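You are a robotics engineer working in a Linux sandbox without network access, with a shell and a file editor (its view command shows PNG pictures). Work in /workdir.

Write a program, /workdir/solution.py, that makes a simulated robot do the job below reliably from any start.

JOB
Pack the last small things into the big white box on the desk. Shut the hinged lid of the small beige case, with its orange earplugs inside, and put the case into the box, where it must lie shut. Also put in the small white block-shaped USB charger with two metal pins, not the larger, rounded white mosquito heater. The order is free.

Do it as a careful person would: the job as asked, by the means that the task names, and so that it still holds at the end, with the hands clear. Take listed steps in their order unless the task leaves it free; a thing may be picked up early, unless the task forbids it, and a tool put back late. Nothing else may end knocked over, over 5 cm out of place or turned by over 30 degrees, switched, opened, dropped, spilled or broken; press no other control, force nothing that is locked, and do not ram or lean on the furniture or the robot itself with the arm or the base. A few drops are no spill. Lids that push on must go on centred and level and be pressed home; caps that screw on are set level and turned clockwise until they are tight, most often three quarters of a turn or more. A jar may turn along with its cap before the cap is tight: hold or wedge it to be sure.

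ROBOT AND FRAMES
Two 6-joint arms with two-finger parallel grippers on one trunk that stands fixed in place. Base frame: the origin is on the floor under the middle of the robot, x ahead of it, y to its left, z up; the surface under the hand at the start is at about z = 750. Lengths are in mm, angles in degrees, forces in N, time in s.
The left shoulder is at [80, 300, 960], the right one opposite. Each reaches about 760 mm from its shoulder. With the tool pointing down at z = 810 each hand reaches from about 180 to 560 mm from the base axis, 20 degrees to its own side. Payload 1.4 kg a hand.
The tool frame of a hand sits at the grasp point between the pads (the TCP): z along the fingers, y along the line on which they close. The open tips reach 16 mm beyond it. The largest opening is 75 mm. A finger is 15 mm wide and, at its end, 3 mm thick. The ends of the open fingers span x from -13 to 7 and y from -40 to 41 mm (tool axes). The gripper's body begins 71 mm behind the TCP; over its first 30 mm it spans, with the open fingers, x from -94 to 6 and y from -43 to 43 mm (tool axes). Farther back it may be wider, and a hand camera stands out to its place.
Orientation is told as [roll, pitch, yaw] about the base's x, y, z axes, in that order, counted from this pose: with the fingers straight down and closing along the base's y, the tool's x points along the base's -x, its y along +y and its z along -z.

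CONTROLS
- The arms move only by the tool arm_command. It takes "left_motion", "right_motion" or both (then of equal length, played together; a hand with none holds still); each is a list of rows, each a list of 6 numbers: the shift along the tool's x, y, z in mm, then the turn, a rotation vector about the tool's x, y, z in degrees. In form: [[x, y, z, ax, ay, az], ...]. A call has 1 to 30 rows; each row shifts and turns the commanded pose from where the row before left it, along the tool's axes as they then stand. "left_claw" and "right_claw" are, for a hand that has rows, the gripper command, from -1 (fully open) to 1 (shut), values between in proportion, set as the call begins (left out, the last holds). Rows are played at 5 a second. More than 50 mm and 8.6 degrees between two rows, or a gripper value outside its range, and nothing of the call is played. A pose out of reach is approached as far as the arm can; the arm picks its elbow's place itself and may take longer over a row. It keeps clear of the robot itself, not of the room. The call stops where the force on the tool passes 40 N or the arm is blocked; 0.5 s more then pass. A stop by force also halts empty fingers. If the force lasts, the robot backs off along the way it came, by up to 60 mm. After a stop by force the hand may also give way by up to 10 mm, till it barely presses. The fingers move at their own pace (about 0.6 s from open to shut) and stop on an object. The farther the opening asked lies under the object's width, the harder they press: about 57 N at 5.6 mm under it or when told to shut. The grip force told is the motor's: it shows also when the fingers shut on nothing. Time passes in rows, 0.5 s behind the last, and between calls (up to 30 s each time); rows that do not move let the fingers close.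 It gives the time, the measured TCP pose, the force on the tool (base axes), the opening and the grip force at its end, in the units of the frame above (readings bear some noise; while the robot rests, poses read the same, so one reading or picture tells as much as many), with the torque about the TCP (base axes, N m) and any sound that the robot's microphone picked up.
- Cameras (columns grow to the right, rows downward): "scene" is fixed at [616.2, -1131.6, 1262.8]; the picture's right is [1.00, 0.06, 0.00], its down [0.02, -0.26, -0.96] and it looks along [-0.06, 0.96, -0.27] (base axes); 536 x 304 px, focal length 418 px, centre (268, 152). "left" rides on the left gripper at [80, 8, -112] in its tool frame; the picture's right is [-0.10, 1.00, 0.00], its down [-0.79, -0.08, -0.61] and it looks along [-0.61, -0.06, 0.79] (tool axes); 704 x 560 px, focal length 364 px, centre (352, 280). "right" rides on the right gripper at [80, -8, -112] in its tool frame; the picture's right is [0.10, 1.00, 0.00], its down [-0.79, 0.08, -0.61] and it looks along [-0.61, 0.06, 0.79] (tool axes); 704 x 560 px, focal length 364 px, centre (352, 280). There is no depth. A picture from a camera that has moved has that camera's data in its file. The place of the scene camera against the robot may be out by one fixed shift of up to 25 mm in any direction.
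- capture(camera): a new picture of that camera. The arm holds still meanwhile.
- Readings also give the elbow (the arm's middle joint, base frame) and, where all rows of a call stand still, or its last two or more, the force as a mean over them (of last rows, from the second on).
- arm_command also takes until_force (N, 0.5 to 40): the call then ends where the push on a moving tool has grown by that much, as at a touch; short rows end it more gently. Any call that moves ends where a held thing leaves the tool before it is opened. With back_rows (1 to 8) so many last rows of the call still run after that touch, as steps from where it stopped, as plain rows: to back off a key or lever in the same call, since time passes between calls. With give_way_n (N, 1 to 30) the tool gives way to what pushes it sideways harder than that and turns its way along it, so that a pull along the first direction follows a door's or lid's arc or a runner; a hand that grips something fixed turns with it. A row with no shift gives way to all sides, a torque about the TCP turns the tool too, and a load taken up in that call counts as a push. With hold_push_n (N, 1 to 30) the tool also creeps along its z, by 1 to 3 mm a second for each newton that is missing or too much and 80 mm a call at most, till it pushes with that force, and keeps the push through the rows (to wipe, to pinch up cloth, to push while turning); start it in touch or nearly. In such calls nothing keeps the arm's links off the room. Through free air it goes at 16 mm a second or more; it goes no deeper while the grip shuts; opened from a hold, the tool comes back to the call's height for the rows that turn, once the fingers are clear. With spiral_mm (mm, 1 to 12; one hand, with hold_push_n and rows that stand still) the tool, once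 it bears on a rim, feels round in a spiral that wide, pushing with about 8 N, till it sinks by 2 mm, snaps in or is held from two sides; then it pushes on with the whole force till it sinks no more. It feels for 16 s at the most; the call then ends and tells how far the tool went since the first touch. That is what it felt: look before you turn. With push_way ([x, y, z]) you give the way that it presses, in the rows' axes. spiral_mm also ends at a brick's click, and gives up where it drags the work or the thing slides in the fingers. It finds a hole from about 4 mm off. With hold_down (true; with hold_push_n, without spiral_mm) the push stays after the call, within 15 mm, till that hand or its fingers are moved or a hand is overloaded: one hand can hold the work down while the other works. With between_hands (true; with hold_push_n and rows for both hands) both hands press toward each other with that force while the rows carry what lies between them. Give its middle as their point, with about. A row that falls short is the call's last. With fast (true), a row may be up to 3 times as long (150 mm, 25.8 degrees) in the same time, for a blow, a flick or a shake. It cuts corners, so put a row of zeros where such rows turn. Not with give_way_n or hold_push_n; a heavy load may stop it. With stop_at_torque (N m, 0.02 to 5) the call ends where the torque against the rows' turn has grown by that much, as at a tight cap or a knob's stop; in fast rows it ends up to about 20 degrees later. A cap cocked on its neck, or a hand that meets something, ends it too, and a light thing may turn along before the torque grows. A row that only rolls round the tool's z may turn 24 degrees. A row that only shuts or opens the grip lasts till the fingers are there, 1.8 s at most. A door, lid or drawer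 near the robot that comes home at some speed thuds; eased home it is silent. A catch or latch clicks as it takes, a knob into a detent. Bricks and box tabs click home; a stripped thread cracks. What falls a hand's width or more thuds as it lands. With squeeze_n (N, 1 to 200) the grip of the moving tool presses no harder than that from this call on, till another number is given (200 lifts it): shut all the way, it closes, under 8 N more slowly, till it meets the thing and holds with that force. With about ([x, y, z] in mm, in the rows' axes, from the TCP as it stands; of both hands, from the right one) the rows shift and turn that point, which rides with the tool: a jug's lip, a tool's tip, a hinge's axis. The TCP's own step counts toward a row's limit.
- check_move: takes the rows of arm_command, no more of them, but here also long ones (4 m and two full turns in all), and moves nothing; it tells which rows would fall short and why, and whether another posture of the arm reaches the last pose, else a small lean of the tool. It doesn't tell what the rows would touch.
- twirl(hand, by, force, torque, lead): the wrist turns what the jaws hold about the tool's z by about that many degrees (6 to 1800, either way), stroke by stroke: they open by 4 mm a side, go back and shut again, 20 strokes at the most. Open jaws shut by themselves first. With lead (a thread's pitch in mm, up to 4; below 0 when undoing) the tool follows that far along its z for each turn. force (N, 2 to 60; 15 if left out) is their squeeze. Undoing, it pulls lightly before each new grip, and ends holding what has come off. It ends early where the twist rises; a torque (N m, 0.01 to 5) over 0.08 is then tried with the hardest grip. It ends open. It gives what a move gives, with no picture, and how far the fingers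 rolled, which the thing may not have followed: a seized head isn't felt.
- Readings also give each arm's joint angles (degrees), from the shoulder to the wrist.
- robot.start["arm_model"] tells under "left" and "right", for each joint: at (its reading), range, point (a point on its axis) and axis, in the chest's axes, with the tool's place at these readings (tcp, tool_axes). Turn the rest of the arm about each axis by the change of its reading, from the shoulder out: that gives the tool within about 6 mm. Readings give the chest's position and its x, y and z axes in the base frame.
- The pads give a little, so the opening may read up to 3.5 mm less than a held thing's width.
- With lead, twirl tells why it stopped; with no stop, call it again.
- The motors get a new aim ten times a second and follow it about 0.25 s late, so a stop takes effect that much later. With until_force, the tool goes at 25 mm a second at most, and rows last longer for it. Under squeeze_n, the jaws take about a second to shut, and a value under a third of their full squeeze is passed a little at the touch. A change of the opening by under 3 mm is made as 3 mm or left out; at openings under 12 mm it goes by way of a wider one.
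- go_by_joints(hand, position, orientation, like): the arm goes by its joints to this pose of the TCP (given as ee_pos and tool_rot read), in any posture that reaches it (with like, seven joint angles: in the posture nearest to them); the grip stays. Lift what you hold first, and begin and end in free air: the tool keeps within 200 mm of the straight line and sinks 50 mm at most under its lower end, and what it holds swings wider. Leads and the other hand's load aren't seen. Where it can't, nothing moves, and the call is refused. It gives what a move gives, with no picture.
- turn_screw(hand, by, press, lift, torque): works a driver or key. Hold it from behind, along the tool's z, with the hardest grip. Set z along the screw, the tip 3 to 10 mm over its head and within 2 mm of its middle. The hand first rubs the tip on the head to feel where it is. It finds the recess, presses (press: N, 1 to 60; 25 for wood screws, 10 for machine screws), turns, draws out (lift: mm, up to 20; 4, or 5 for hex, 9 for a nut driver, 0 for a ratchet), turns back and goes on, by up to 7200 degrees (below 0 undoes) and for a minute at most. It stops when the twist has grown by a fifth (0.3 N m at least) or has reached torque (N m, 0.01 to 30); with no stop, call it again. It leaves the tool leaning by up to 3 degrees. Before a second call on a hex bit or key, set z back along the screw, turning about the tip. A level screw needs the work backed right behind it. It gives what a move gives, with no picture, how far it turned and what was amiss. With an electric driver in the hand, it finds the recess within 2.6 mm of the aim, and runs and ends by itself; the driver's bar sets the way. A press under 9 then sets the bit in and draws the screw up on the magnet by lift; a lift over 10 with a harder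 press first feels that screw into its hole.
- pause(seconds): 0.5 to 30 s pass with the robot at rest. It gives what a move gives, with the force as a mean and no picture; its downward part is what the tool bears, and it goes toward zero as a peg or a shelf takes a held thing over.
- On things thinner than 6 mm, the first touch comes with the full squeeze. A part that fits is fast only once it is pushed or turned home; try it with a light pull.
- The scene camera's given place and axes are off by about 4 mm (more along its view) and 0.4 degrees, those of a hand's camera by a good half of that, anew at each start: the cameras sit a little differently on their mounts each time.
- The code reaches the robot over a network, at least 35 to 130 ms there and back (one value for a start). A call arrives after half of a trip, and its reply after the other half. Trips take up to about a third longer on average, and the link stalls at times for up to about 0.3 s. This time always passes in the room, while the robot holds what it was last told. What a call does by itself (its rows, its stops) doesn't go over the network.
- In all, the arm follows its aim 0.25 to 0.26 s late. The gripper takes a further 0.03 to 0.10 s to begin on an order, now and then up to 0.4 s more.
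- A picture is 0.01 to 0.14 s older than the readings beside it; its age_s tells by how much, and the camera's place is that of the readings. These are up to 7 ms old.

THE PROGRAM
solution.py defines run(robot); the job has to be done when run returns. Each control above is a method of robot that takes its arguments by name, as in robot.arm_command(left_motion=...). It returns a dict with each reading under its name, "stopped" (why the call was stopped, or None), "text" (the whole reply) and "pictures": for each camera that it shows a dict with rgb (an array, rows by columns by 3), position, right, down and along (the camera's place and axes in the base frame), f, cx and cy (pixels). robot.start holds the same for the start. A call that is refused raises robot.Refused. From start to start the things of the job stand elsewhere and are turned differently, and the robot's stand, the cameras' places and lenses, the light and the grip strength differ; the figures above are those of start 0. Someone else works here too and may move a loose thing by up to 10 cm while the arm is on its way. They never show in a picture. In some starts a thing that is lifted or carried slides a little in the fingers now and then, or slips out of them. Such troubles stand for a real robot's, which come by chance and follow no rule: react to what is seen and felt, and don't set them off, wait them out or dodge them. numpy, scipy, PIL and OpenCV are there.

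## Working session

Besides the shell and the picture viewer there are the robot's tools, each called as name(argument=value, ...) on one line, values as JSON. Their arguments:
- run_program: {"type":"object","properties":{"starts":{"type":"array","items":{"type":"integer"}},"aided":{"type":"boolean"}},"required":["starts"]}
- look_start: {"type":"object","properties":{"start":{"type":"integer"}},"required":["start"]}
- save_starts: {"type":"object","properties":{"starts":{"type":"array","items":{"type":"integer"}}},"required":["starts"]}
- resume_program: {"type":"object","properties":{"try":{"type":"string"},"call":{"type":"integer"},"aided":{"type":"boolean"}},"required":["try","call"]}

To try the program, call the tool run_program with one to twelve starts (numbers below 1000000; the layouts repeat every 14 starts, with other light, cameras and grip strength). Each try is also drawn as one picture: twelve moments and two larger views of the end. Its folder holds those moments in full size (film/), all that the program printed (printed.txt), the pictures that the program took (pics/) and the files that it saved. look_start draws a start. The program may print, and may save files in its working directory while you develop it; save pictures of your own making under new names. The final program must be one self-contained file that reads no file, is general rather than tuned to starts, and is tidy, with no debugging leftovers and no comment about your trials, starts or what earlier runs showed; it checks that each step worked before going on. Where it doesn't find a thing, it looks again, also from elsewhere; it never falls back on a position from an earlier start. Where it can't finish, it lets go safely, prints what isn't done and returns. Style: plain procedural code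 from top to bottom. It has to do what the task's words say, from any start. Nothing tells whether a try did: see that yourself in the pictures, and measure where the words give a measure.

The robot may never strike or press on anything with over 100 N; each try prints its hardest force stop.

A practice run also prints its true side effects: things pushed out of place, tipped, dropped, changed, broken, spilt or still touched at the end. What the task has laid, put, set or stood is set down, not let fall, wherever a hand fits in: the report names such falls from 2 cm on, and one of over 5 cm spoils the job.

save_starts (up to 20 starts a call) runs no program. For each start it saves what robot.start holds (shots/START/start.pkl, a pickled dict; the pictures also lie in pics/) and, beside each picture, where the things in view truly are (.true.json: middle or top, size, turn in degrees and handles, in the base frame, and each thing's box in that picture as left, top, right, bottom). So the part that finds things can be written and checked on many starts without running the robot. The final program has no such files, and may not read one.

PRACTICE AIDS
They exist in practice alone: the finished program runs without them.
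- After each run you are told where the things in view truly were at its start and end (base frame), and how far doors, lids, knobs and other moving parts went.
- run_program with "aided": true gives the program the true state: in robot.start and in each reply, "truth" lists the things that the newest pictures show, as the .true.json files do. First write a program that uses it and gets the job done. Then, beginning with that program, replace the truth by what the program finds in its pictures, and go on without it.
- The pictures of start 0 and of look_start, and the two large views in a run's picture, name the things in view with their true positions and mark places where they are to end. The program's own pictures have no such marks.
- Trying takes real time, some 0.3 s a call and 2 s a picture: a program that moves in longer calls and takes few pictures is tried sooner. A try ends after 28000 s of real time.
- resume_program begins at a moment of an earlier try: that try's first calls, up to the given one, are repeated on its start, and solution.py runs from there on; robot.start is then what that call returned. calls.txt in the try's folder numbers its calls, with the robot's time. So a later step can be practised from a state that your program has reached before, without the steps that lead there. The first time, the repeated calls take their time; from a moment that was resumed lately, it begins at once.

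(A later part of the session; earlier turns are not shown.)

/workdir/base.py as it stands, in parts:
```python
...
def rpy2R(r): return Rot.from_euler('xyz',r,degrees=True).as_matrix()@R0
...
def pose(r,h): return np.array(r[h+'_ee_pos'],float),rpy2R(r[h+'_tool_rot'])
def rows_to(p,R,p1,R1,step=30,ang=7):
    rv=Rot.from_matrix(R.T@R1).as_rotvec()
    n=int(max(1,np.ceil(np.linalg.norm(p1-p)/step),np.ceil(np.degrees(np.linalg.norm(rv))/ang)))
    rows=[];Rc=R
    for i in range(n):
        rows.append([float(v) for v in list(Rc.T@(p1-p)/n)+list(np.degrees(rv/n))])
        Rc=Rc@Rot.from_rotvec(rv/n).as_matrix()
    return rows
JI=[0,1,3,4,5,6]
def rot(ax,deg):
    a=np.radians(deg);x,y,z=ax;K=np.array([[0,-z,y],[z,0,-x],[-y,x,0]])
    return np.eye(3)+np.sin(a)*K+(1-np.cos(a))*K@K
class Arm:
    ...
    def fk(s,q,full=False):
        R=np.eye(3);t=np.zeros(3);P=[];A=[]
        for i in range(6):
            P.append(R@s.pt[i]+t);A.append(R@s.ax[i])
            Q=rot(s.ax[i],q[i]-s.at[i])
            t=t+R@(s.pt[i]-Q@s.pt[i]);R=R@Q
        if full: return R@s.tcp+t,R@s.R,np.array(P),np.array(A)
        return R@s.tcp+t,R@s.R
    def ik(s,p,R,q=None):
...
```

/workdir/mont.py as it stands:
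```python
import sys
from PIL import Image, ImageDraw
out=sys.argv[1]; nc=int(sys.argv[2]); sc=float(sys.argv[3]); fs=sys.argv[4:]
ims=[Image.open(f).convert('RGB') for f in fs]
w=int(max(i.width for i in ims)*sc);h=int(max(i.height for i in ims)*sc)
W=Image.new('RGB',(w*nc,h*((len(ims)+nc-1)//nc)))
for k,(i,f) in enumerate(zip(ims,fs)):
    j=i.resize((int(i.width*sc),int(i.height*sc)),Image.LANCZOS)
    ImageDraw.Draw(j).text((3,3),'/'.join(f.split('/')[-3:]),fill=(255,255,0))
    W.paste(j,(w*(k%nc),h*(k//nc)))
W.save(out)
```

View /workdir/m.png

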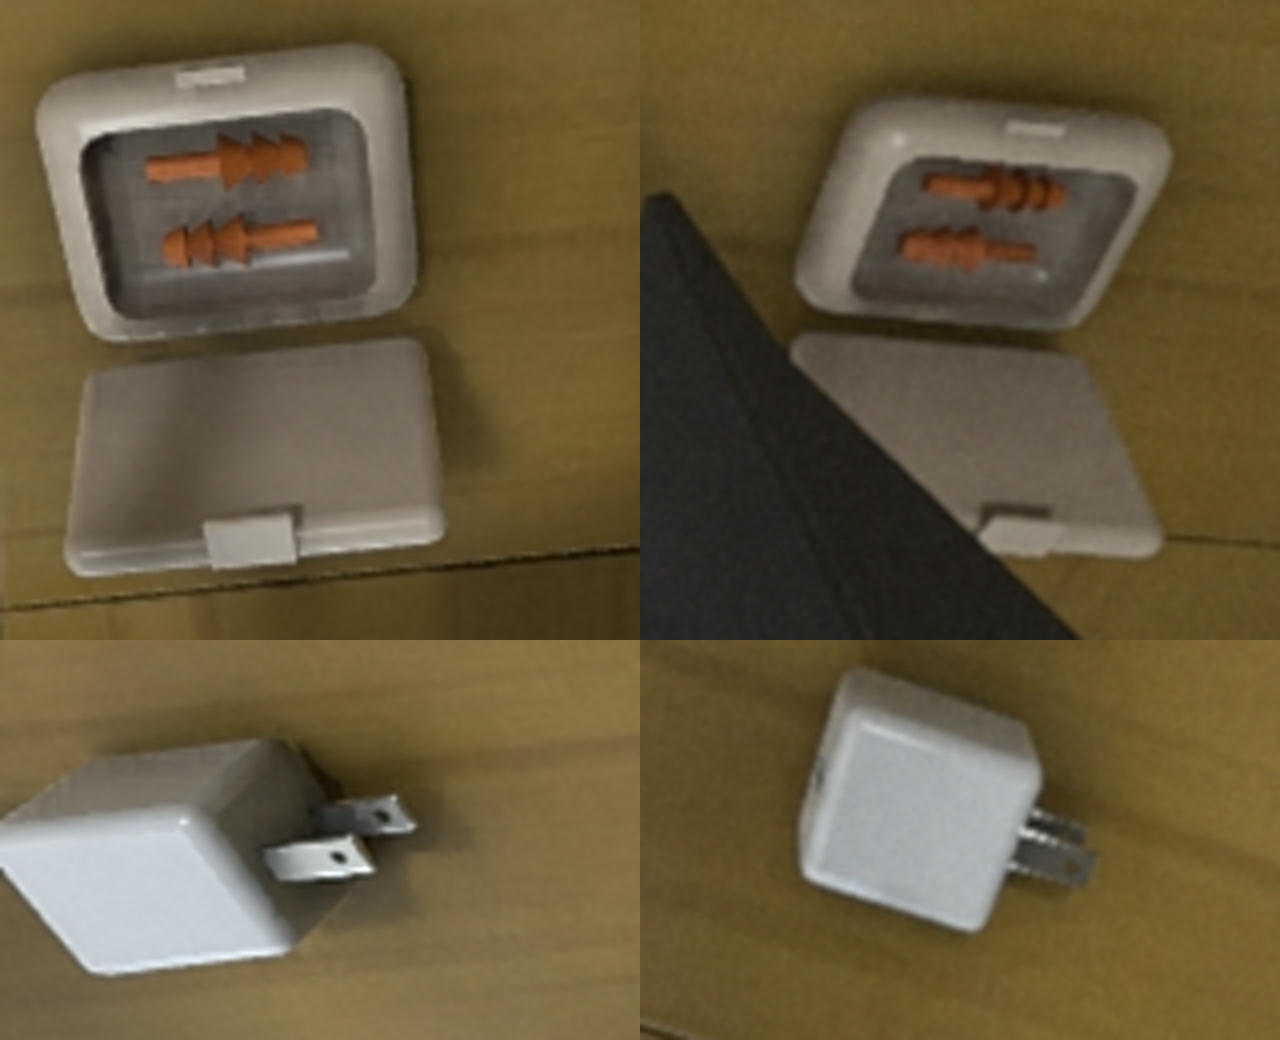

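```bash
cd /workdir; cat > t3.py <<'E'
from base import *
import cv2,json
np.set_printoptions(precision=1,suppress=True,linewidth=200)
def proj(c,P):
    M=np.array([c['right'],c['down'],c['along']]);L=(np.array(P,float)-c['position'])@M.T
    return L[...,:2]/L[...,2:]*c['f']+[c['cx'],c['cy']]
def cuboid(c,s,yaw):
    V=np.array([[x,y,z] for x in(-1,1) for y in(-1,1) for z in(-1,1)])*np.array(s)/2
    return V@rot([0,0,1],yaw).T+c
E=[(i,j) for i in range(8) for j in range(i) if bin(i^j).count('1')==1]
def draw(im,c,V,col=(255,0,255)):
    U=proj(c,V)
    for i,j in E: cv2.line(im,tuple(np.int32(U[i]*16)),tuple(np.int32(U[j]*16)),col,1,cv2.LINE_AA,4)
if __name__=='__main__':
  log=pickle.load(open('runs/002_start1/log.pkl','rb'))
  ims=[]
  for k in(0,3,5,8):
    h,p,rpy,r,c=log[k];cam=c['pictures'][h];im=cam['rgb'][...,::-1].copy()
    draw(im,cam,cuboid([736,-13,812.5],[303,228,125],-91));draw(im,cam,cuboid([480,50,757.5],[52,40,15],-90));draw(im,cam,cuboid([500,-138,763],[36,28,26],-89))
    ims.append(im)
  cv2.imwrite('m.png',np.vstack([np.hstack(ims[:2]),np.hstack(ims[2:])]))
  for s in range(20):
    d=pickle.load(open(f'shots/{s}/start.pkl','rb'));o=''
    for h in('left','right'):
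      for t in json.load(open(f'shots/{s}/pics/000_{h}.true.json'))['things']:
        if 'box' in t and t['name']==('white usb charger' if h=='right' else 'beige earplug case'):
            V=proj(d['pictures'][h],cuboid(t['centre'],[52,28,26] if h=='right' else t['size'],t['yaw']))
            o+=' %s %s'%(h,np.array(t['box'])-np.r_[V.min(0),V.max(0)])
    print(s,o)
E
python3 t3.py
```

```text
0  left [ 37.3  -8.1 -10.9 -14.3] right [ 25.3  -8.8  -3.9 -25.1]
1  left [18.7 12.1  5.   5.7] right [ 4.4  7.3 -7.9  2.7]
2  left [ 8.   3.8 -3.6 -2.2] right [  2.7  23.  -14.1  18.7]
3  left [ 5.6  6.1 -5.3 -0. ] right [ 11.  -30.9   0.4 -35.2]
4  left [26.  10.3 11.4  4. ] right [ -9.6  -4.4 -23.6 -10. ]
5  left [11.7  6.7 -2.2  0.7] right [-11.5  -1.7 -29.5  -7.4]
6  left [ 16.1  -8.1   2.8 -15.1] right [ -5.7   9.6 -22.7   4.8]
7  left [17.1 21.   4.5 15.6] right [  1.2   2.8 -12.7  -1. ]
8  left [11.6  3.4 -1.2 -2.8] right [  5.  -11.8  -8.  -18.5]
9  left [ -0.4   4.9 -10.6  -1.1] right [ 4.6  3.9 -7.5 -0.9]
10  left [  8.6 -10.8  -5.8 -18.8] right [ -1.    0.5 -15.4  -6.3]
11  left [13.5 -2.6  2.3 -9.5] right [  4.9 -25.7  -6.8 -31.9]
12  left [  2.1 -12.4  -7.8 -19.3] right [ 7.8 -3.8 -4.3 -8.7]
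13  left [26.5 31.2 10.4 26.1] right [  0.7 -10.  -11.  -14.1]
14  left [ 42.6 -10.2 -11.6 -16.5] right [ 27.4  -5.9  -1.7 -22. ]
15  left [14.5 15.9  2.7 10.6] right [ 5.3  2.8 -5.8 -1.9]
16  left [14.5  5.   2.1 -1.9] right [  2.8  23.7 -16.2  18.8]
17  left [ 6.5  5.7 -4.7 -0.9] right [  9.9 -26.2   1.  -30.8]
18  left [24.7 14.4  8.9  8.3] right [ -4.2  -6.8 -19.2 -12.1]
19  left [ 8.1  7.9 -5.4  1.8] right [ -4.9  -7.8 -24.9 -12.5]
```

View /workdir/m.png

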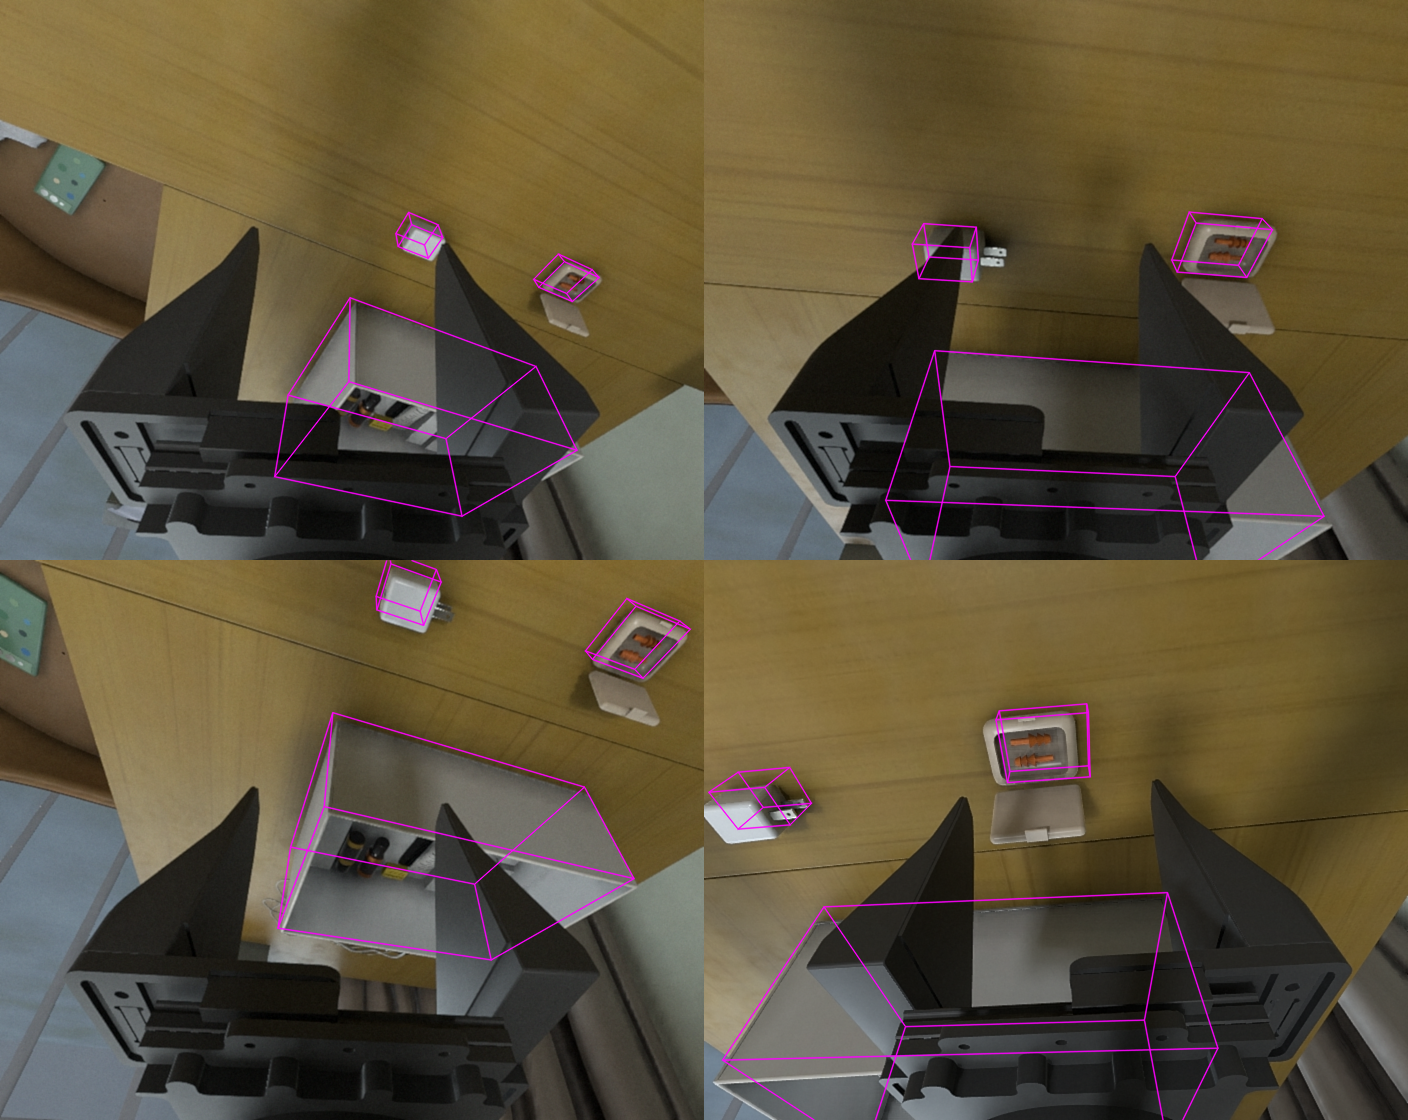

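```bash
cd /workdir; cat > exp.py <<'E'
class Hand:
    def __init__(s,robot,h):
        s.robot=robot;s.h=h;s.r=robot.start;s.cmd=pose(s.r,h)
        s.A=Arm(pickle.loads(ST) if 'arm_model' not in s.r else s.r,h)
    def lid(s):
        for t in s.r.get('truth',[]):
            if 'lid' in t['name']: l=t['now']
            if 'beige' in t['name']: c=t['centre'],t['yaw'],t['tilt']
        try: return l,c
        except: return None
    def go(s,p,rpy,claw=None,step=30,still=0,**k):
        h=s.h;p=np.array(p,float);R=rpy2R(rpy)
        q,e=s.A.ik(p,R)
        rows=rows_to(*s.cmd,p,R,step)+[[0]*6]*still
        kw={h+'_motion':rows}
        if claw is not None: kw[h+'_claw']=claw
        r=s.r=s.robot.arm_command(**kw,**k)
        if r['stopped']:
            m=pose(r,h)[0];d=p-s.cmd[0];t=np.clip((m-s.cmd[0])@d/max(d@d,1e-6),0,1);s.cmd=(s.cmd[0]+t*d,R)
        else: s.cmd=(p,R)
        print('GO',p,rpy,'ik %.1f'%e,'q3 %.0f'%r[h+'_joint angles'][3],'->',r[h+'_ee_pos'],r[h+'_tool_rot'],r[h+'_wrist_force'],r[h+'_grip_width'],(r['stopped'] or '')[:70],[(k,r[k]) for k in r if 'sound' in k],s.lid())
        return r
E
cat base.py exp.py > solution.py; cat >> solution.py <<'E'
def run(robot):
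    np.set_printoptions(precision=1,suppress=True)
    H=Hand(robot,'right');go=H.go
    o=[0,-25,0]
    go([470,-100,900],o,1)
    go([525,50,850],o)
    robot.capture(camera='right')
    go([530,50,800],o,step=10)
    robot.capture(camera='scene')
    for x,z in((515,800),(505,800),(495,799),(485,797),(475,795),(468,792)):
        go([x,50,z],o,step=5)
        robot.capture(camera='scene')
    for z in (788,784,780,776,772,768,764):
        r=go([468,50,z],o,step=4,still=2)
    print(r['text'])
    robot.capture(camera='scene')
    go([468,50,850],o,claw=-1)
    robot.capture(camera='scene')
    robot.capture(camera='right')
E
```

```text
(no output)
```

run_program(starts=[1], aided=true)

```text
start 1: the program ran to its end; ended at 24 s after 28 calls; force stops 0; side effects: none; picture: runs/004_start1/film.png
truly, at the start (base frame, mm): earplug case lid middle [508.0, 50.0, 785.0], turned to 100.0 degrees (shut 0.0, open 115.0); beige earplug case middle [480.0, 50.0, 757.0], turned -90.0 degrees; big white box middle [736.0, -13.0, 812.0], turned -91.0 degrees; white usb charger middle [500.0, -130.0, 763.0], turned -89.0 degrees; orange earplug middle [474.0, 50.0, 759.0], turned 0.0 degrees; orange earplug middle [486.0, 50.0, 759.0], turned -179.0 degrees; white carton of cotton pads middle [668.0, 122.0, 762.0], turned -91.0 degrees; flat white carton of floss middle [733.0, 121.0, 758.0], turned -91.0 degrees; thick white supply flex middle [614.0, 612.0, 738.0]; slim white toothbrush carton middle [739.0, 53.0, 762.0], turned -91.0 degrees; cap of the shampoo tube middle [722.0, 21.0, 767.0], turned -92.0 degrees
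truly, at the end (base frame, mm): earplug case lid middle [451.0, 77.0, 785.0], turned to 59.2 degrees (shut 0.0, open 115.0); beige earplug case middle [440.0, 83.0, 757.0], turned -118.0 degrees; big white box middle [736.0, -13.0, 812.0], turned -91.0 degrees; white usb charger middle [500.0, -130.0, 763.0], turned -89.0 degrees; orange earplug middle [445.0, 70.0, 759.0], turned 152.0 degrees; orange earplug middle [443.0, 89.0, 759.0], turned -28.0 degrees; white carton of cotton pads middle [668.0, 122.0, 762.0], turned -91.0 degrees; cap of the shampoo tube middle [722.0, 21.0, 767.0], turned -92.0 degrees; slim white toothbrush carton middle [739.0, 53.0, 762.0], turned -91.0 degrees; flat white carton of floss middle [733.0, 121.0, 758.0], turned -91.0 degrees; white tube of shampoo middle [779.0, 19.0, 760.0], turned -92.0 degrees; white carton of cotton buds middle [813.0, 85.0, 765.0], turned -91.0 degrees; white carton of thread middle [806.0, 119.0, 762.0], turned -91.0 degrees; thick white supply flex middle [614.0, 612.0, 738.0]; flat usb plug of the cream cable middle [872.0, 23.0, 754.0], turned 164.0 degrees; charging jack of pack one middle [848.0, 221.0, 756.0], turned -78.0 degrees
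truly, parts that move: earplug case lid turns from 0 (shut) to 115 (open) degrees: 100 at the start, 56 to 100 on the way, 59.2 at the end
 -25, 0] ik 0.0 q3 60 -> [479.2, 31.7, 796.7] [-0.2, -24.4, 0.1] [6.6, 4.9, 0.2] 0.0  [] (57.8, ([465.0, 52.0, 757.0], -104.0, 0))
GO [475.  50. 795.] [0, -25, 0] ik 0.0 q3 64 -> [469.3, 31.4, 794.4] [-0.3, -24.3, 0.1] [5.7, 3.7, -0.6] 0.0  [] (56.1, ([458.0, 54.0, 757.0], -112.0, 0))
GO [468.  50. 792.] [0, -25, 0] ik 0.0 q3 66 -> [463.6, 31.9, 792.5] [-0.2, -24.5, 0.2] [5.4, 3.9, -0.2] 0.0  [] (56.0, ([454.0, 57.0, 757.0], -117.0, 0))
GO [468.  50. 788.] [0, -25, 0] ik 0.0 q3 67 -> [463.1, 32.1, 790.0] [-0.1, -24.6, 0.1] [5.5, 5.2, -1.0] 0.0  [] (56.7, ([453.0, 58.0, 757.0], -119.0, 0))
GO [468.  50. 784.] [0, -25, 0] ik 0.0 q3 67 -> [463.2, 31.8, 788.5] [-0.1, -24.7, 0.1] [2.4, 1.6, 1.2] 0.0  [] (57.8, ([452.0, 58.0, 757.0], -119.0, 0))
GO [468.  50. 780.] [0, -25, 0] ik 0.0 q3 68 -> [463.8, 32.7, 787.2] [0.2, -25.0, 0.0] [-1.4, -2.8, 2.1] 0.0  [] (58.0, ([452.0, 58.0, 757.0], -119.0, 0))
GO [468.  50. 776.] [0, -25, 0] ik 0.0 q3 68 -> [464.8, 33.8, 787.1] [0.4, -25.2, -0.1] [1.0, -0.4, 1.8] 0.0  [] (57.9, ([452.0, 58.0, 757.0], -119.0, 0))
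GO [468.  50. 772.] [0, -25, 0] ik 0.0 q3 68 -> [465.4, 34.4, 785.3] [0.7, -25.5, -0.2] [2.1, -0.1, 1.9] 0.0  [] (59.1, ([452.0, 58.0, 757.0], -120.0, 0))
GO [468.  50. 768.] [0, -25, 0] ik 0.0 q3 69 -> [465.6, 34.7, 782.9] [0.8, -25.6, -0.3] [-0.4, -1.8, 2.0] 0.0  [] (60.0, ([451.0, 59.0, 757.0], -120.0, 0))
GO [468.  50. 764.] [0, -25, 0] ik 0.0 q3 69 -> [466.3, 35.3, 780.4] [0.9, -25.8, -0.4] [0.9, 0.3, 2.5] 0.0  [] (59.1, ([451.0, 59.0, 757.0], -120.0, 0))
time_s: 22.8
left_ee_pos: [398.2, 296.7, 885.5]
left_tool_rot: [-0.4, -0.3, -0.6]
left_wrist_force: [0.0, -0.3, -0.1]
left_mean force: [-0.16, -0.14, 0.11]
left_ft_torque: [0.0, -0.06, 0.02]
left_grip_width: 75.0
left_grip_force: 0.0
left_joint angles: [0.4, 26.7, 0.0, 93.2, 59.8, 89.6, -0.2]
left_elbow: [199.0, 299.0, 1195.9]
right_ee_pos: [466.3, 35.3, 780.4]
right_tool_rot: [0.9, -25.8, -0.4]
right_wrist_force: [0.9, 0.3, 2.5]
right_mean force: [-0.46, -1.41, 2.45]
right_ft_torque: [-0.02, 0.11, 0.01]
right_grip_width: 0.0
right_grip_force: 38.7
right_joint angles: [41.7, 55.9, 0.0, 68.6, 35.1, 106.3, 38.9]
right_elbow: [238.0, -141.0, 1107.9]
right joints allow a turn about the tool's z of: [80.0, -160.0]
chest position: [0.0, 0.1, 959.8]
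chest axes: [[1.0, 0.0, 0.0], [0.0, 1.0, 0.0], [0.0, 0.0, 1.0]]
GO [468.  50. 850.] [0, -25, 0] ik 0.0 q3 60 -> [461.9, 30.3, 848.3] [-0.6, -24.3, 0.3] [-4.6, -3.7, -2.1] 74.3  [] (59.2, ([440.0, 83.0, 757.0], -118.0, 0))
```

```bash
cd /workdir; head -8 runs/004_start1/printed.txt; python3 - <<'E'
import cv2,glob,numpy as np
fs=sorted(glob.glob('runs/004_start1/pics/*_scene.png'))[1:9]
ims=[cv2.resize(cv2.imread(f)[150:270,220:340],None,fx=3,fy=3,interpolation=cv2.INTER_CUBIC) for f in fs]
cv2.imwrite('m.png',np.vstack([np.hstack(ims[:4]),np.hstack(ims[4:])]))
E
```

```text
GO [ 470. -100.  900.] [0, -25, 0] ik 0.0 q3 85 -> [467.8, -100.6, 901.8] [0.1, -24.7, 0.2] [1.1, -0.1, 0.2] 0.0  [] (100.0, ([480.0, 50.0, 757.0], -90.0, 0))
GO [525.  50. 850.] [0, -25, 0] ik 122.8 q3 19 -> [520.5, 34.2, 859.8] [0.7, -25.2, -0.1] [-5.4, -4.1, 1.3] 0.0  [] (100.0, ([480.0, 50.0, 757.0], -90.0, 0))
GO [530.  50. 800.] [0, -25, 0] ik 11.9 q3 34 -> [522.7, 33.8, 801.7] [0.1, -24.5, 0.0] [7.3, 4.8, 0.2] 0.0  [] (99.6, ([478.0, 50.0, 757.0], -91.0, 0))
GO [515.  50. 800.] [0, -25, 0] ik 0.0 q3 45 -> [507.3, 31.9, 797.4] [-0.3, -24.0, 0.3] [9.9, 8.4, -1.3] 0.0  [] (83.6, ([474.0, 50.0, 757.0], -95.0, 0))
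GO [505.  50. 800.] [0, -25, 0] ik 0.0 q3 50 -> [497.8, 31.6, 797.4] [-0.3, -23.9, 0.2] [7.5, 6.6, -1.7] 0.0  [] (71.8, ([473.0, 50.0, 757.0], -95.0, 0))
GO [495.  50. 799.] [0, -25, 0] ik 0.0 q3 55 -> [488.8, 32.3, 797.5] [-0.3, -24.1, 0.2] [4.1, 3.5, -0.7] 0.0  [] (63.9, ([471.0, 51.0, 757.0], -97.0, 0))
GO [485.  50. 797.] [0, -25, 0] ik 0.0 q3 60 -> [479.2, 31.7, 796.7] [-0.2, -24.4, 0.1] [6.6, 4.9, 0.2] 0.0  [] (57.8, ([465.0, 52.0, 757.0], -104.0, 0))
GO [475.  50. 795.] [0, -25, 0] ik 0.0 q3 64 -> [469.3, 31.4, 794.4] [-0.3, -24.3, 0.1] [5.7, 3.7, -0.6] 0.0  [] (56.1, ([458.0, 54.0, 757.0], -112.0, 0))
```

View /workdir/m.png

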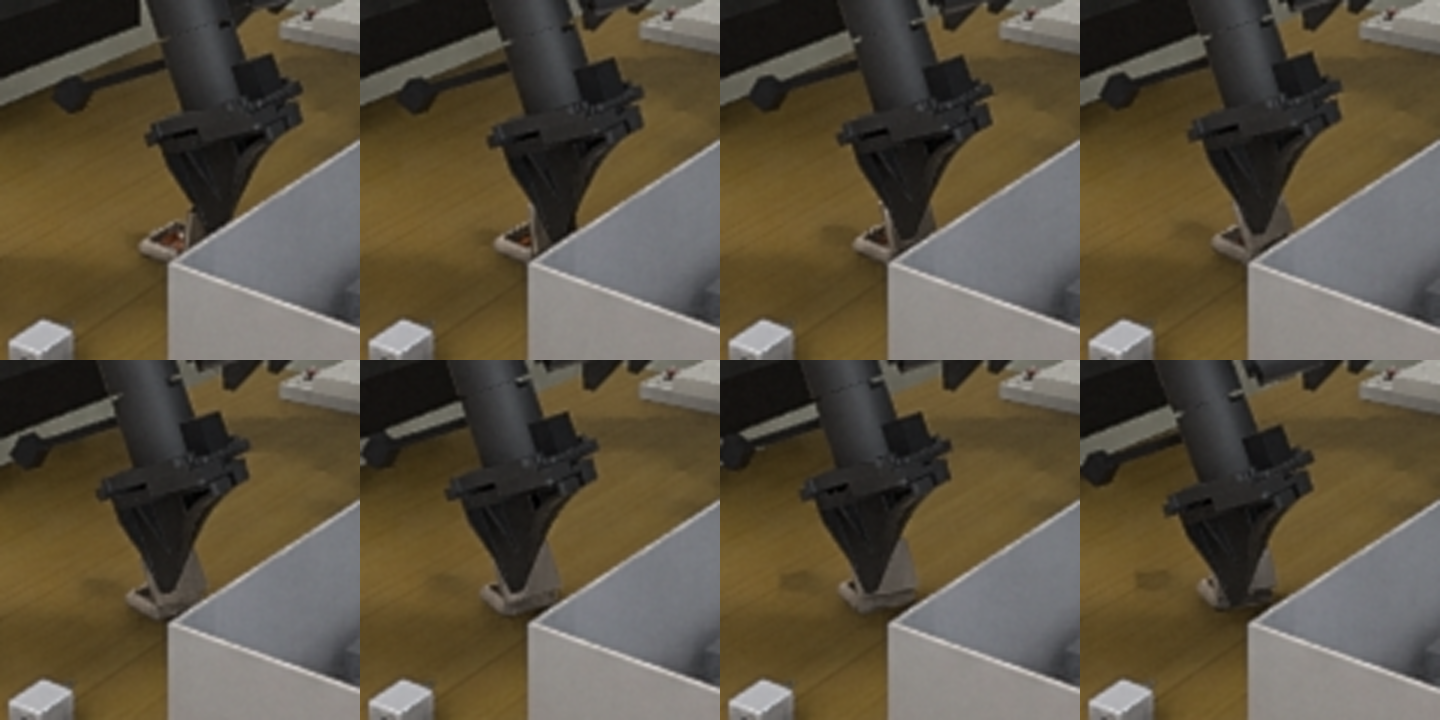

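```bash
cd /workdir; cat base.py exp.py > solution.py; cat >> solution.py <<'E'
def run(robot):
    np.set_printoptions(precision=1,suppress=True)
    H=Hand(robot,'right');go=H.go
    th=35;o=[0,-th,0];R=rpy2R(o)
    def tcp(a,r,off=12):
        a=np.radians(a)
        return np.array([501-r*np.cos(a)+off*np.sin(a),50,765+r*np.sin(a)+off*np.cos(a)])-R@[-2,0,11]
    go([470,-100,900],o,0.45)
    go([525,50,850],o)
    go(tcp(100,33,28),o,step=10)
    robot.capture(camera='scene')
    for a in(115,100,85,70,55,40,25,10,0):
        go(tcp(a,33),o,step=5)
    p=tcp(0,33)
    robot.capture(camera='scene')
    for z in range(4,30,4):
        r=go(p-[0,0,z],o,step=4,still=2)
    robot.capture(camera='scene')
    go([440,50,850],o)
    go([400,50,850],[0,-10,0],claw=-1)
    robot.capture(camera='scene')
    robot.capture(camera='right')
E
```

```text
(no output)
```

run_program(starts=[1], aided=true)

```text
start 1: the program ran to its end; ended at 27 s after 26 calls; force stops 0; side effects: none; picture: runs/005_start1/film.png
truly, at the start (base frame, mm): earplug case lid middle [508.0, 50.0, 785.0], turned to 100.0 degrees (shut 0.0, open 115.0); beige earplug case middle [480.0, 50.0, 757.0], turned -90.0 degrees; big white box middle [736.0, -13.0, 812.0], turned -91.0 degrees; white usb charger middle [500.0, -130.0, 763.0], turned -89.0 degrees; orange earplug middle [474.0, 50.0, 759.0], turned 0.0 degrees; orange earplug middle [486.0, 50.0, 759.0], turned -179.0 degrees; white carton of cotton pads middle [668.0, 122.0, 762.0], turned -91.0 degrees; flat white carton of floss middle [733.0, 121.0, 758.0], turned -91.0 degrees; thick white supply flex middle [614.0, 612.0, 738.0]; slim white toothbrush carton middle [739.0, 53.0, 762.0], turned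 -91.0 degrees; cap of the shampoo tube middle [722.0, 21.0, 767.0], turned -92.0 degrees
truly, at the end (base frame, mm): earplug case lid middle [459.0, 51.0, 768.0], turned to -0.0 degrees (shut 0.0, open 115.0); beige earplug case middle [460.0, 51.0, 757.0], turned -89.0 degrees; big white box middle [736.0, -13.0, 812.0], turned -91.0 degrees; white usb charger middle [500.0, -130.0, 763.0], turned -89.0 degrees; orange earplug middle [450.0, 59.0, 759.0], turned 0.0 degrees; orange earplug middle [456.0, 42.0, 759.0], turned 0.0 degrees; white carton of cotton pads middle [668.0, 122.0, 762.0], turned -91.0 degrees; cap of the shampoo tube middle [722.0, 21.0, 767.0], turned -92.0 degrees; slim white toothbrush carton middle [739.0, 53.0, 762.0], turned -91.0 degrees; flat white carton of floss middle [733.0, 121.0, 758.0], turned -91.0 degrees; white tube of shampoo middle [779.0, 19.0, 760.0], turned -92.0 degrees; thick white supply flex middle [614.0, 612.0, 738.0]; white carton of thread middle [806.0, 119.0, 762.0], turned -91.0 degrees; white carton of cotton buds middle [813.0, 85.0, 765.0], turned -91.0 degrees
truly, parts that move: earplug case lid turns from 0 (shut) to 115 (open) degrees: 100 at the start, -0 to 100 on the way, -0 at the end
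6.8] [0, -35, 0] ik 0.0 q3 62 -> [501.3, 48.4, 799.0] [-0.5, -34.2, 0.4] [7.2, 5.5, -2.3] 20.9  [] (75.0, ([470.0, 50.0, 757.0], -90.0, 0))
GO [493.  50. 808.] [0, -35, 0] ik 0.0 q3 65 -> [492.5, 47.5, 799.6] [-0.6, -34.2, 0.4] [6.4, 6.3, -1.5] 20.9  [] (65.3, ([469.0, 50.0, 757.0], -90.0, 0))
GO [484.   50.  806.8] [0, -35, 0] ik 0.0 q3 69 -> [482.6, 48.6, 798.3] [-0.5, -34.3, 0.4] [5.0, 4.6, -1.8] 20.9  [] (51.0, ([469.0, 50.0, 757.0], -89.0, 0))
GO [475.5  50.  803.3] [0, -35, 0] ik 0.0 q3 72 -> [475.1, 47.5, 795.5] [-0.5, -34.3, 0.4] [5.5, 5.4, -1.0] 20.9  [] (14.6, ([468.0, 50.0, 757.0], -89.0, 0))
GO [468.2  50.  797.7] [0, -35, 0] ik 0.0 q3 74 -> [469.4, 47.9, 791.9] [-0.3, -34.7, 0.1] [5.0, 4.7, -0.5] 20.9  [] (-0.0, ([468.0, 50.0, 757.0], -89.0, 0))
GO [462.6  50.  790.4] [0, -35, 0] ik 0.0 q3 76 -> [468.0, 49.0, 791.1] [-0.1, -35.7, -0.3] [5.3, 4.7, 0.4] 20.9  [] (-0.0, ([467.0, 50.0, 757.0], -89.0, 0))
GO [460.1  50.  784.9] [0, -35, 0] ik 0.0 q3 77 -> [468.5, 50.4, 790.6] [0.4, -36.7, -0.7] [5.1, 5.4, 0.9] 20.9  [] (-0.0, ([468.0, 51.0, 757.0], -89.0, 0))
GO [460.1  50.  780.9] [0, -35, 0] ik 0.0 q3 77 -> [468.5, 50.8, 790.1] [0.4, -36.8, -0.7] [1.5, 0.0, 4.2] 20.9  [] (-0.0, ([468.0, 52.0, 757.0], -89.0, 0))
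GO [460.1  50.  776.9] [0, -35, 0] ik 0.0 q3 77 -> [469.2, 51.8, 789.9] [0.8, -37.1, -0.9] [3.2, 1.3, 3.5] 20.9  [] (-0.0, ([469.0, 53.0, 757.0], -89.0, 0))
GO [460.1  50.  772.9] [0, -35, 0] ik 0.0 q3 77 -> [470.3, 52.8, 789.7] [1.2, -37.4, -1.2] [2.7, 1.3, 5.1] 20.9  [] (-0.0, ([470.0, 54.0, 757.0], -89.0, 0))
GO [460.1  50.  768.9] [0, -35, 0] ik 0.0 q3 77 -> [470.9, 53.7, 789.6] [1.5, -37.7, -1.4] [0.9, -0.8, 3.7] 20.9  [] (-0.0, ([471.0, 55.0, 757.0], -89.0, 0))
GO [460.1  50.  764.9] [0, -35, 0] ik 0.0 q3 77 -> [472.2, 54.8, 789.1] [1.9, -38.0, -1.6] [-0.9, 0.3, 6.8] 20.9  [] (-0.0, ([473.0, 56.0, 757.0], -89.0, 0))
GO [460.1  50.  760.9] [0, -35, 0] ik 0.0 q3 78 -> [473.2, 56.1, 788.9] [2.3, -38.3, -1.9] [-2.0, -2.3, 7.3] 20.9  [] (-0.0, ([474.0, 57.0, 757.0], -89.0, 0))
GO [460.1  50.  756.9] [0, -35, 0] ik 0.0 q3 78 -> [475.1, 57.4, 788.6] [2.8, -38.9, -2.3] [0.1, -0.4, 7.5] 21.2  [] (-0.0, ([476.0, 59.0, 757.0], -89.0, 0))
GO [440.  50. 850.] [0, -35, 0] ik 0.0 q3 78 -> [440.8, 44.8, 839.1] [-1.5, -34.9, 0.5] [1.2, -0.6, -3.0] 20.9  [] (-0.0, ([460.0, 51.0, 757.0], -89.0, 0))
GO [400.  50. 850.] [0, -10, 0] ik 0.0 q3 53 -> [400.0, 50.6, 853.3] [0.1, -10.8, 0.2] [-7.9, -6.9, -1.0] 74.8  [] (-0.0, ([460.0, 51.0, 757.0], -89.0, 0))
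```

```bash
cd /workdir; cat runs/005_start1/printed.txt | cut -c1-260 | head -12
```

```text
GO [ 470. -100.  900.] [0, -35, 0] ik 0.0 q3 98 -> [468.4, -100.1, 902.1] [0.5, -35.0, -0.1] [0.5, -0.2, 0.6] 20.9  [] (100.0, ([480.0, 50.0, 757.0], -90.0, 0))
GO [525.  50. 850.] [0, -35, 0] ik 0.0 q3 47 -> [526.7, 50.2, 855.9] [0.8, -35.4, -0.3] [-10.4, -9.9, -1.0] 20.9  [] (100.0, ([480.0, 50.0, 757.0], -90.0, 0))
GO [526.4  50.  800.5] [0, -35, 0] ik 0.0 q3 53 -> [528.6, 51.6, 809.7] [1.0, -35.5, -0.5] [-0.8, 0.6, 1.6] 20.9  [] (100.0, ([480.0, 50.0, 757.0], -90.0, 0))
GO [517.9  50.  797.7] [0, -35, 0] ik 0.0 q3 57 -> [517.7, 47.3, 790.3] [-0.4, -34.4, 0.2] [6.0, 3.5, -1.5] 20.9  [] (85.8, ([472.0, 49.0, 757.0], -91.0, 0))
GO [510.6  50.  803.3] [0, -35, 0] ik 0.0 q3 59 -> [509.6, 48.0, 794.4] [-0.5, -34.1, 0.5] [6.1, 5.2, -0.9] 20.9  [] (80.4, ([471.0, 50.0, 757.0], -90.0, 0))
GO [502.1  50.  806.8] [0, -35, 0] ik 0.0 q3 62 -> [501.3, 48.4, 799.0] [-0.5, -34.2, 0.4] [7.2, 5.5, -2.3] 20.9  [] (75.0, ([470.0, 50.0, 757.0], -90.0, 0))
GO [493.  50. 808.] [0, -35, 0] ik 0.0 q3 65 -> [492.5, 47.5, 799.6] [-0.6, -34.2, 0.4] [6.4, 6.3, -1.5] 20.9  [] (65.3, ([469.0, 50.0, 757.0], -90.0, 0))
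GO [484.   50.  806.8] [0, -35, 0] ik 0.0 q3 69 -> [482.6, 48.6, 798.3] [-0.5, -34.3, 0.4] [5.0, 4.6, -1.8] 20.9  [] (51.0, ([469.0, 50.0, 757.0], -89.0, 0))
GO [475.5  50.  803.3] [0, -35, 0] ik 0.0 q3 72 -> [475.1, 47.5, 795.5] [-0.5, -34.3, 0.4] [5.5, 5.4, -1.0] 20.9  [] (14.6, ([468.0, 50.0, 757.0], -89.0, 0))
GO [468.2  50.  797.7] [0, -35, 0] ik 0.0 q3 74 -> [469.4, 47.9, 791.9] [-0.3, -34.7, 0.1] [5.0, 4.7, -0.5] 20.9  [] (-0.0, ([468.0, 50.0, 757.0], -89.0, 0))
GO [462.6  50.  790.4] [0, -35, 0] ik 0.0 q3 76 -> [468.0, 49.0, 791.1] [-0.1, -35.7, -0.3] [5.3, 4.7, 0.4] 20.9  [] (-0.0, ([467.0, 50.0, 757.0], -89.0, 0))
GO [460.1  50.  784.9] [0, -35, 0] ik 0.0 q3 77 -> [468.5, 50.4, 790.6] [0.4, -36.7, -0.7] [5.1, 5.4, 0.9] 20.9  [] (-0.0, ([468.0, 51.0, 757.0], -89.0, 0))
```

```bash
cd /workdir; cat > poses.py <<'E'
POSES=[([400,-220,1000],[0,-20,15],1),
([450,-120,1000],[0,-32,0],1),
([440,10,980],[0,-32,-5],1),
([480,-200,990],[-25,0,85],1),
([500,-60,980],[25,-15,-50],1),
([450,-300,980],[0,-30,35],1),
([470,-130,860],[0,-10,0],-1),
([500,-170,860],[0,-20,90],-1),
([500,-160,815],[0,-41,90],-1),
([450,-80,880],[0,-25,30],-1),
([450,50,860],[0,-20,0],-1),
([450,50,815],[0,-41,0],-1),
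([520,-50,960],[0,-41,0],0),
([620,-110,960],[0,-43,0],0),
([675,-110,925],[0,-46,0],0),
([620,-130,980],[-35,0,100],1),
([620,-110,980],[35,-5,-80],1),
]
E
cat > t4.py <<'E'
from base import *
from poses import *
np.set_printoptions(precision=1,suppress=True,linewidth=200)
st=pickle.load(open('shots/1/start.pkl','rb'));a=Arm(st,'right')
for p,o,c in POSES:
    q,e=a.ik(np.array(p,float),rpy2R(o),[20,60,60,40,90,0]);print(p,o,q,round(e,1))
E
python3 t4.py
```

```text
[400, -220, 1000] [0, -20, 15] [13.1  8.  91.2 60.7 89.4 -1.7] 0.0
[450, -120, 1000] [0, -32, 0] [ 27.9  16.8  83.1  51.1 104.4  24.2] 0.0
[440, 10, 980] [0, -32, -5] [ 43.7  36.8  57.4  63.3 113.5  44. ] 0.0
[480, -200, 990] [-25, 0, 85] [ 23.   18.5  85.5  53.6 101.4 -64.3] 0.0
[500, -60, 980] [25, -15, -50] [26.3 28.6 72.7 50.7 97.4 71.1] 0.0
[450, -300, 980] [0, -30, 35] [ -4.2  11.3  93.6  51.   71.6 -35.2] 0.0
[470, -130, 860] [0, -10, 0] [21.8 42.4 72.8 55.5 93.7 21.5] 0.0
[500, -170, 860] [0, -20, 90] [ 14.6  43.   71.6  60.1  70.7 -74.5] 0.0
[500, -160, 815] [0, -41, 90] [  8.3  44.7  83.5  44.6  49.5 -79.1] 0.0
[450, -80, 880] [0, -25, 30] [29.4 28.4 92.9 33.8 89.7 -0.6] 0.0
[450, 50, 860] [0, -20, 0] [ 43.1  56.9  47.   61.1 103.5  41.3] 0.0
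[450, 50, 815] [0, -41, 0] [ 48.1  45.2  85.1  19.6 119.2  40.1] 0.0
[520, -50, 960] [0, -41, 0] [ 33.1  32.7  72.9  38.4 111.   26.2] 0.0
[620, -110, 960] [0, -43, 0] [ 21.6  48.   48.6  42.4 104.6  16.2] 0.0
[675, -110, 925] [0, -46, 0] [ 19.9  67.1  22.3  46.4 104.1  14.1] 0.0
[620, -130, 980] [-35, 0, 100] [ 23.2  45.   51.7  49.   97.5 -79.1] 0.0
[620, -110, 980] [35, -5, -80] [16.7 42.9 54.6 48.  98.  92.7] 0.0
```

```bash
cd /workdir; cat base.py poses.py > solution.py; cat >> solution.py <<'E'
def run(robot):
    np.set_printoptions(precision=1,suppress=True)
    h='right';r=robot.start;a=Arm(r,h)
    q=np.array(r[h+'_joint angles'])[JI];cmd=pose(r,h)
    log=[]
    for p,o,claw in POSES:
        q1,e=a.ik(np.array(p,float),rpy2R(o),[20,60,60,40,90,0])
        n=int(np.ceil(np.abs(q1-q).max()/5.0))+1
        rows=[]
        for t in np.linspace(0,1,n+1)[1:]:
            nx=a.fk(q+(q1-q)*t);rows+=rows_to(*cmd,*nx,45,8.3);cmd=nx
        while rows:
            r=robot.arm_command(right_motion=rows[:30],right_claw=claw);rows=rows[30:]
            if r['stopped']: print(r['stopped'])
        if not r['text'].startswith('time') or not r['text'].endswith(']]'): print(r['text'][-200:])
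        q=q1
        qm=np.array(r[h+'_joint angles'])[JI]
        print(p,qm-q1)
        c=robot.capture(camera=h)
        log.append((h,q1,r,c))
    pickle.dump((robot.start,log),open('log.pkl','wb'))
E
```

```text
(no output)
```

run_program(starts=[3], aided=true)

```text
start 3: the program ran to its end; ended at 60 s after 35 calls; force stops 0; side effects: none; picture: runs/006_start3/film.png
truly, at the start (base frame, mm): earplug case lid middle [508.0, 50.0, 785.0], turned to 100.0 degrees (shut 0.0, open 115.0); beige earplug case middle [480.0, 50.0, 757.0], turned -90.0 degrees; big white box middle [736.0, -13.0, 812.0], turned -91.0 degrees; white usb charger middle [500.0, -130.0, 763.0], turned -89.0 degrees; orange earplug middle [474.0, 50.0, 759.0], turned 0.0 degrees; orange earplug middle [486.0, 50.0, 759.0], turned -179.0 degrees; white carton of cotton pads middle [668.0, 122.0, 762.0], turned -91.0 degrees; flat white carton of floss middle [733.0, 121.0, 758.0], turned -91.0 degrees; thick white supply flex middle [614.0, 612.0, 738.0]; slim white toothbrush carton middle [739.0, 53.0, 762.0], turned -91.0 degrees; cap of the shampoo tube middle [722.0, 21.0, 767.0], turned -92.0 degrees
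truly, at the end (base frame, mm): earplug case lid middle [508.0, 50.0, 785.0], turned to 100.0 degrees (shut 0.0, open 115.0); beige earplug case middle [480.0, 50.0, 757.0], turned -90.0 degrees; big white box middle [736.0, -13.0, 812.0], turned -91.0 degrees; white usb charger middle [500.0, -130.0, 763.0], turned -89.0 degrees; white tube of body lotion middle [690.0, -95.0, 760.0], turned -91.0 degrees; pale pouch with a shower cap middle [686.0, -49.0, 759.0]; broad white shoe cloth carton middle [735.0, -136.0, 762.0], turned -91.0 degrees; cap of the hair oil bottle middle [776.0, -60.0, 765.0], turned -92.0 degrees; cap of the shampoo tube middle [722.0, 21.0, 767.0], turned -92.0 degrees; black comb middle [726.0, -2.0, 755.0], turned -95.0 degrees; brown bottle of toner middle [801.0, -96.0, 765.0], turned 89.0 degrees; orange earplug middle [474.0, 50.0, 759.0], turned 0.0 degrees; brown bottle of hair oil middle [808.0, -61.0, 765.0], turned -92.0 degrees; orange earplug middle [486.0, 50.0, 759.0], turned -179.0 degrees; white tube of shampoo middle [779.0, 19.0, 760.0], turned -92.0 degrees; slim white toothbrush carton middle [739.0, 53.0, 762.0], turned -91.0 degrees
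truly, parts that move: earplug case lid turns from 0 (shut) to 115 (open) degrees: 100 at the start, 100 to 100 on the way, 100 at the end
[400, -220, 1000] [-0.2  0.5  0.7 -0.6  0.1  0.3]
[450, -120, 1000] [-0.1 -0.4  0.3  0.4 -0.3 -0.3]
[440, 10, 980] [-0.2 -0.9  1.1 -0.8 -0.5 -0.5]
[480, -200, 990] [ 0.2  0.5 -0.1  0.2  0.3  0.5]
[500, -60, 980] [-0.1 -0.3  0.1  0.5 -0.1 -0.2]
[450, -300, 980] [ 0.3  0.6 -0.4 -0.4  0.5  0.4]
[470, -130, 860] [-0.  -0.5  0.3  0.  -0.2 -0.2]
[500, -170, 860] [ 0.2 -0.5  0.4 -0.3  0.2  0.5]
[500, -160, 815] [ 0.3 -0.9 -0.2  0.1  0.6  0.3]
[450, -80, 880] [-0.2  0.8 -0.4  0.5 -0.2 -0.2]
[450, 50, 860] [-0.1 -1.   0.6 -0.1 -0.2 -0.2]
[450, 50, 815] [-0.1  0.8 -0.5  0.7 -0.4  0.5]
[520, -50, 960] [ 0.   0.5  0.6 -0.1  0.1  0.5]
[620, -110, 960] [ 0.2 -0.8  0.4  0.2  0.2  0.5]
[675, -110, 925] [ 0.2 -0.5  0.5  0.1  0.1  0.4]
[620, -130, 980] [-0.1  0.9 -0.2 -0.3  0.2  0.2]
[620, -110, 980] [ 0.2  0.7  0.   0.  -0.1 -0.2]
```

```bash
cd /workdir; python3 mont.py m.png 4 0.6 $(ls runs/006_start3/pics/*_right.png | tail -16)
```

```text
(no output)
```

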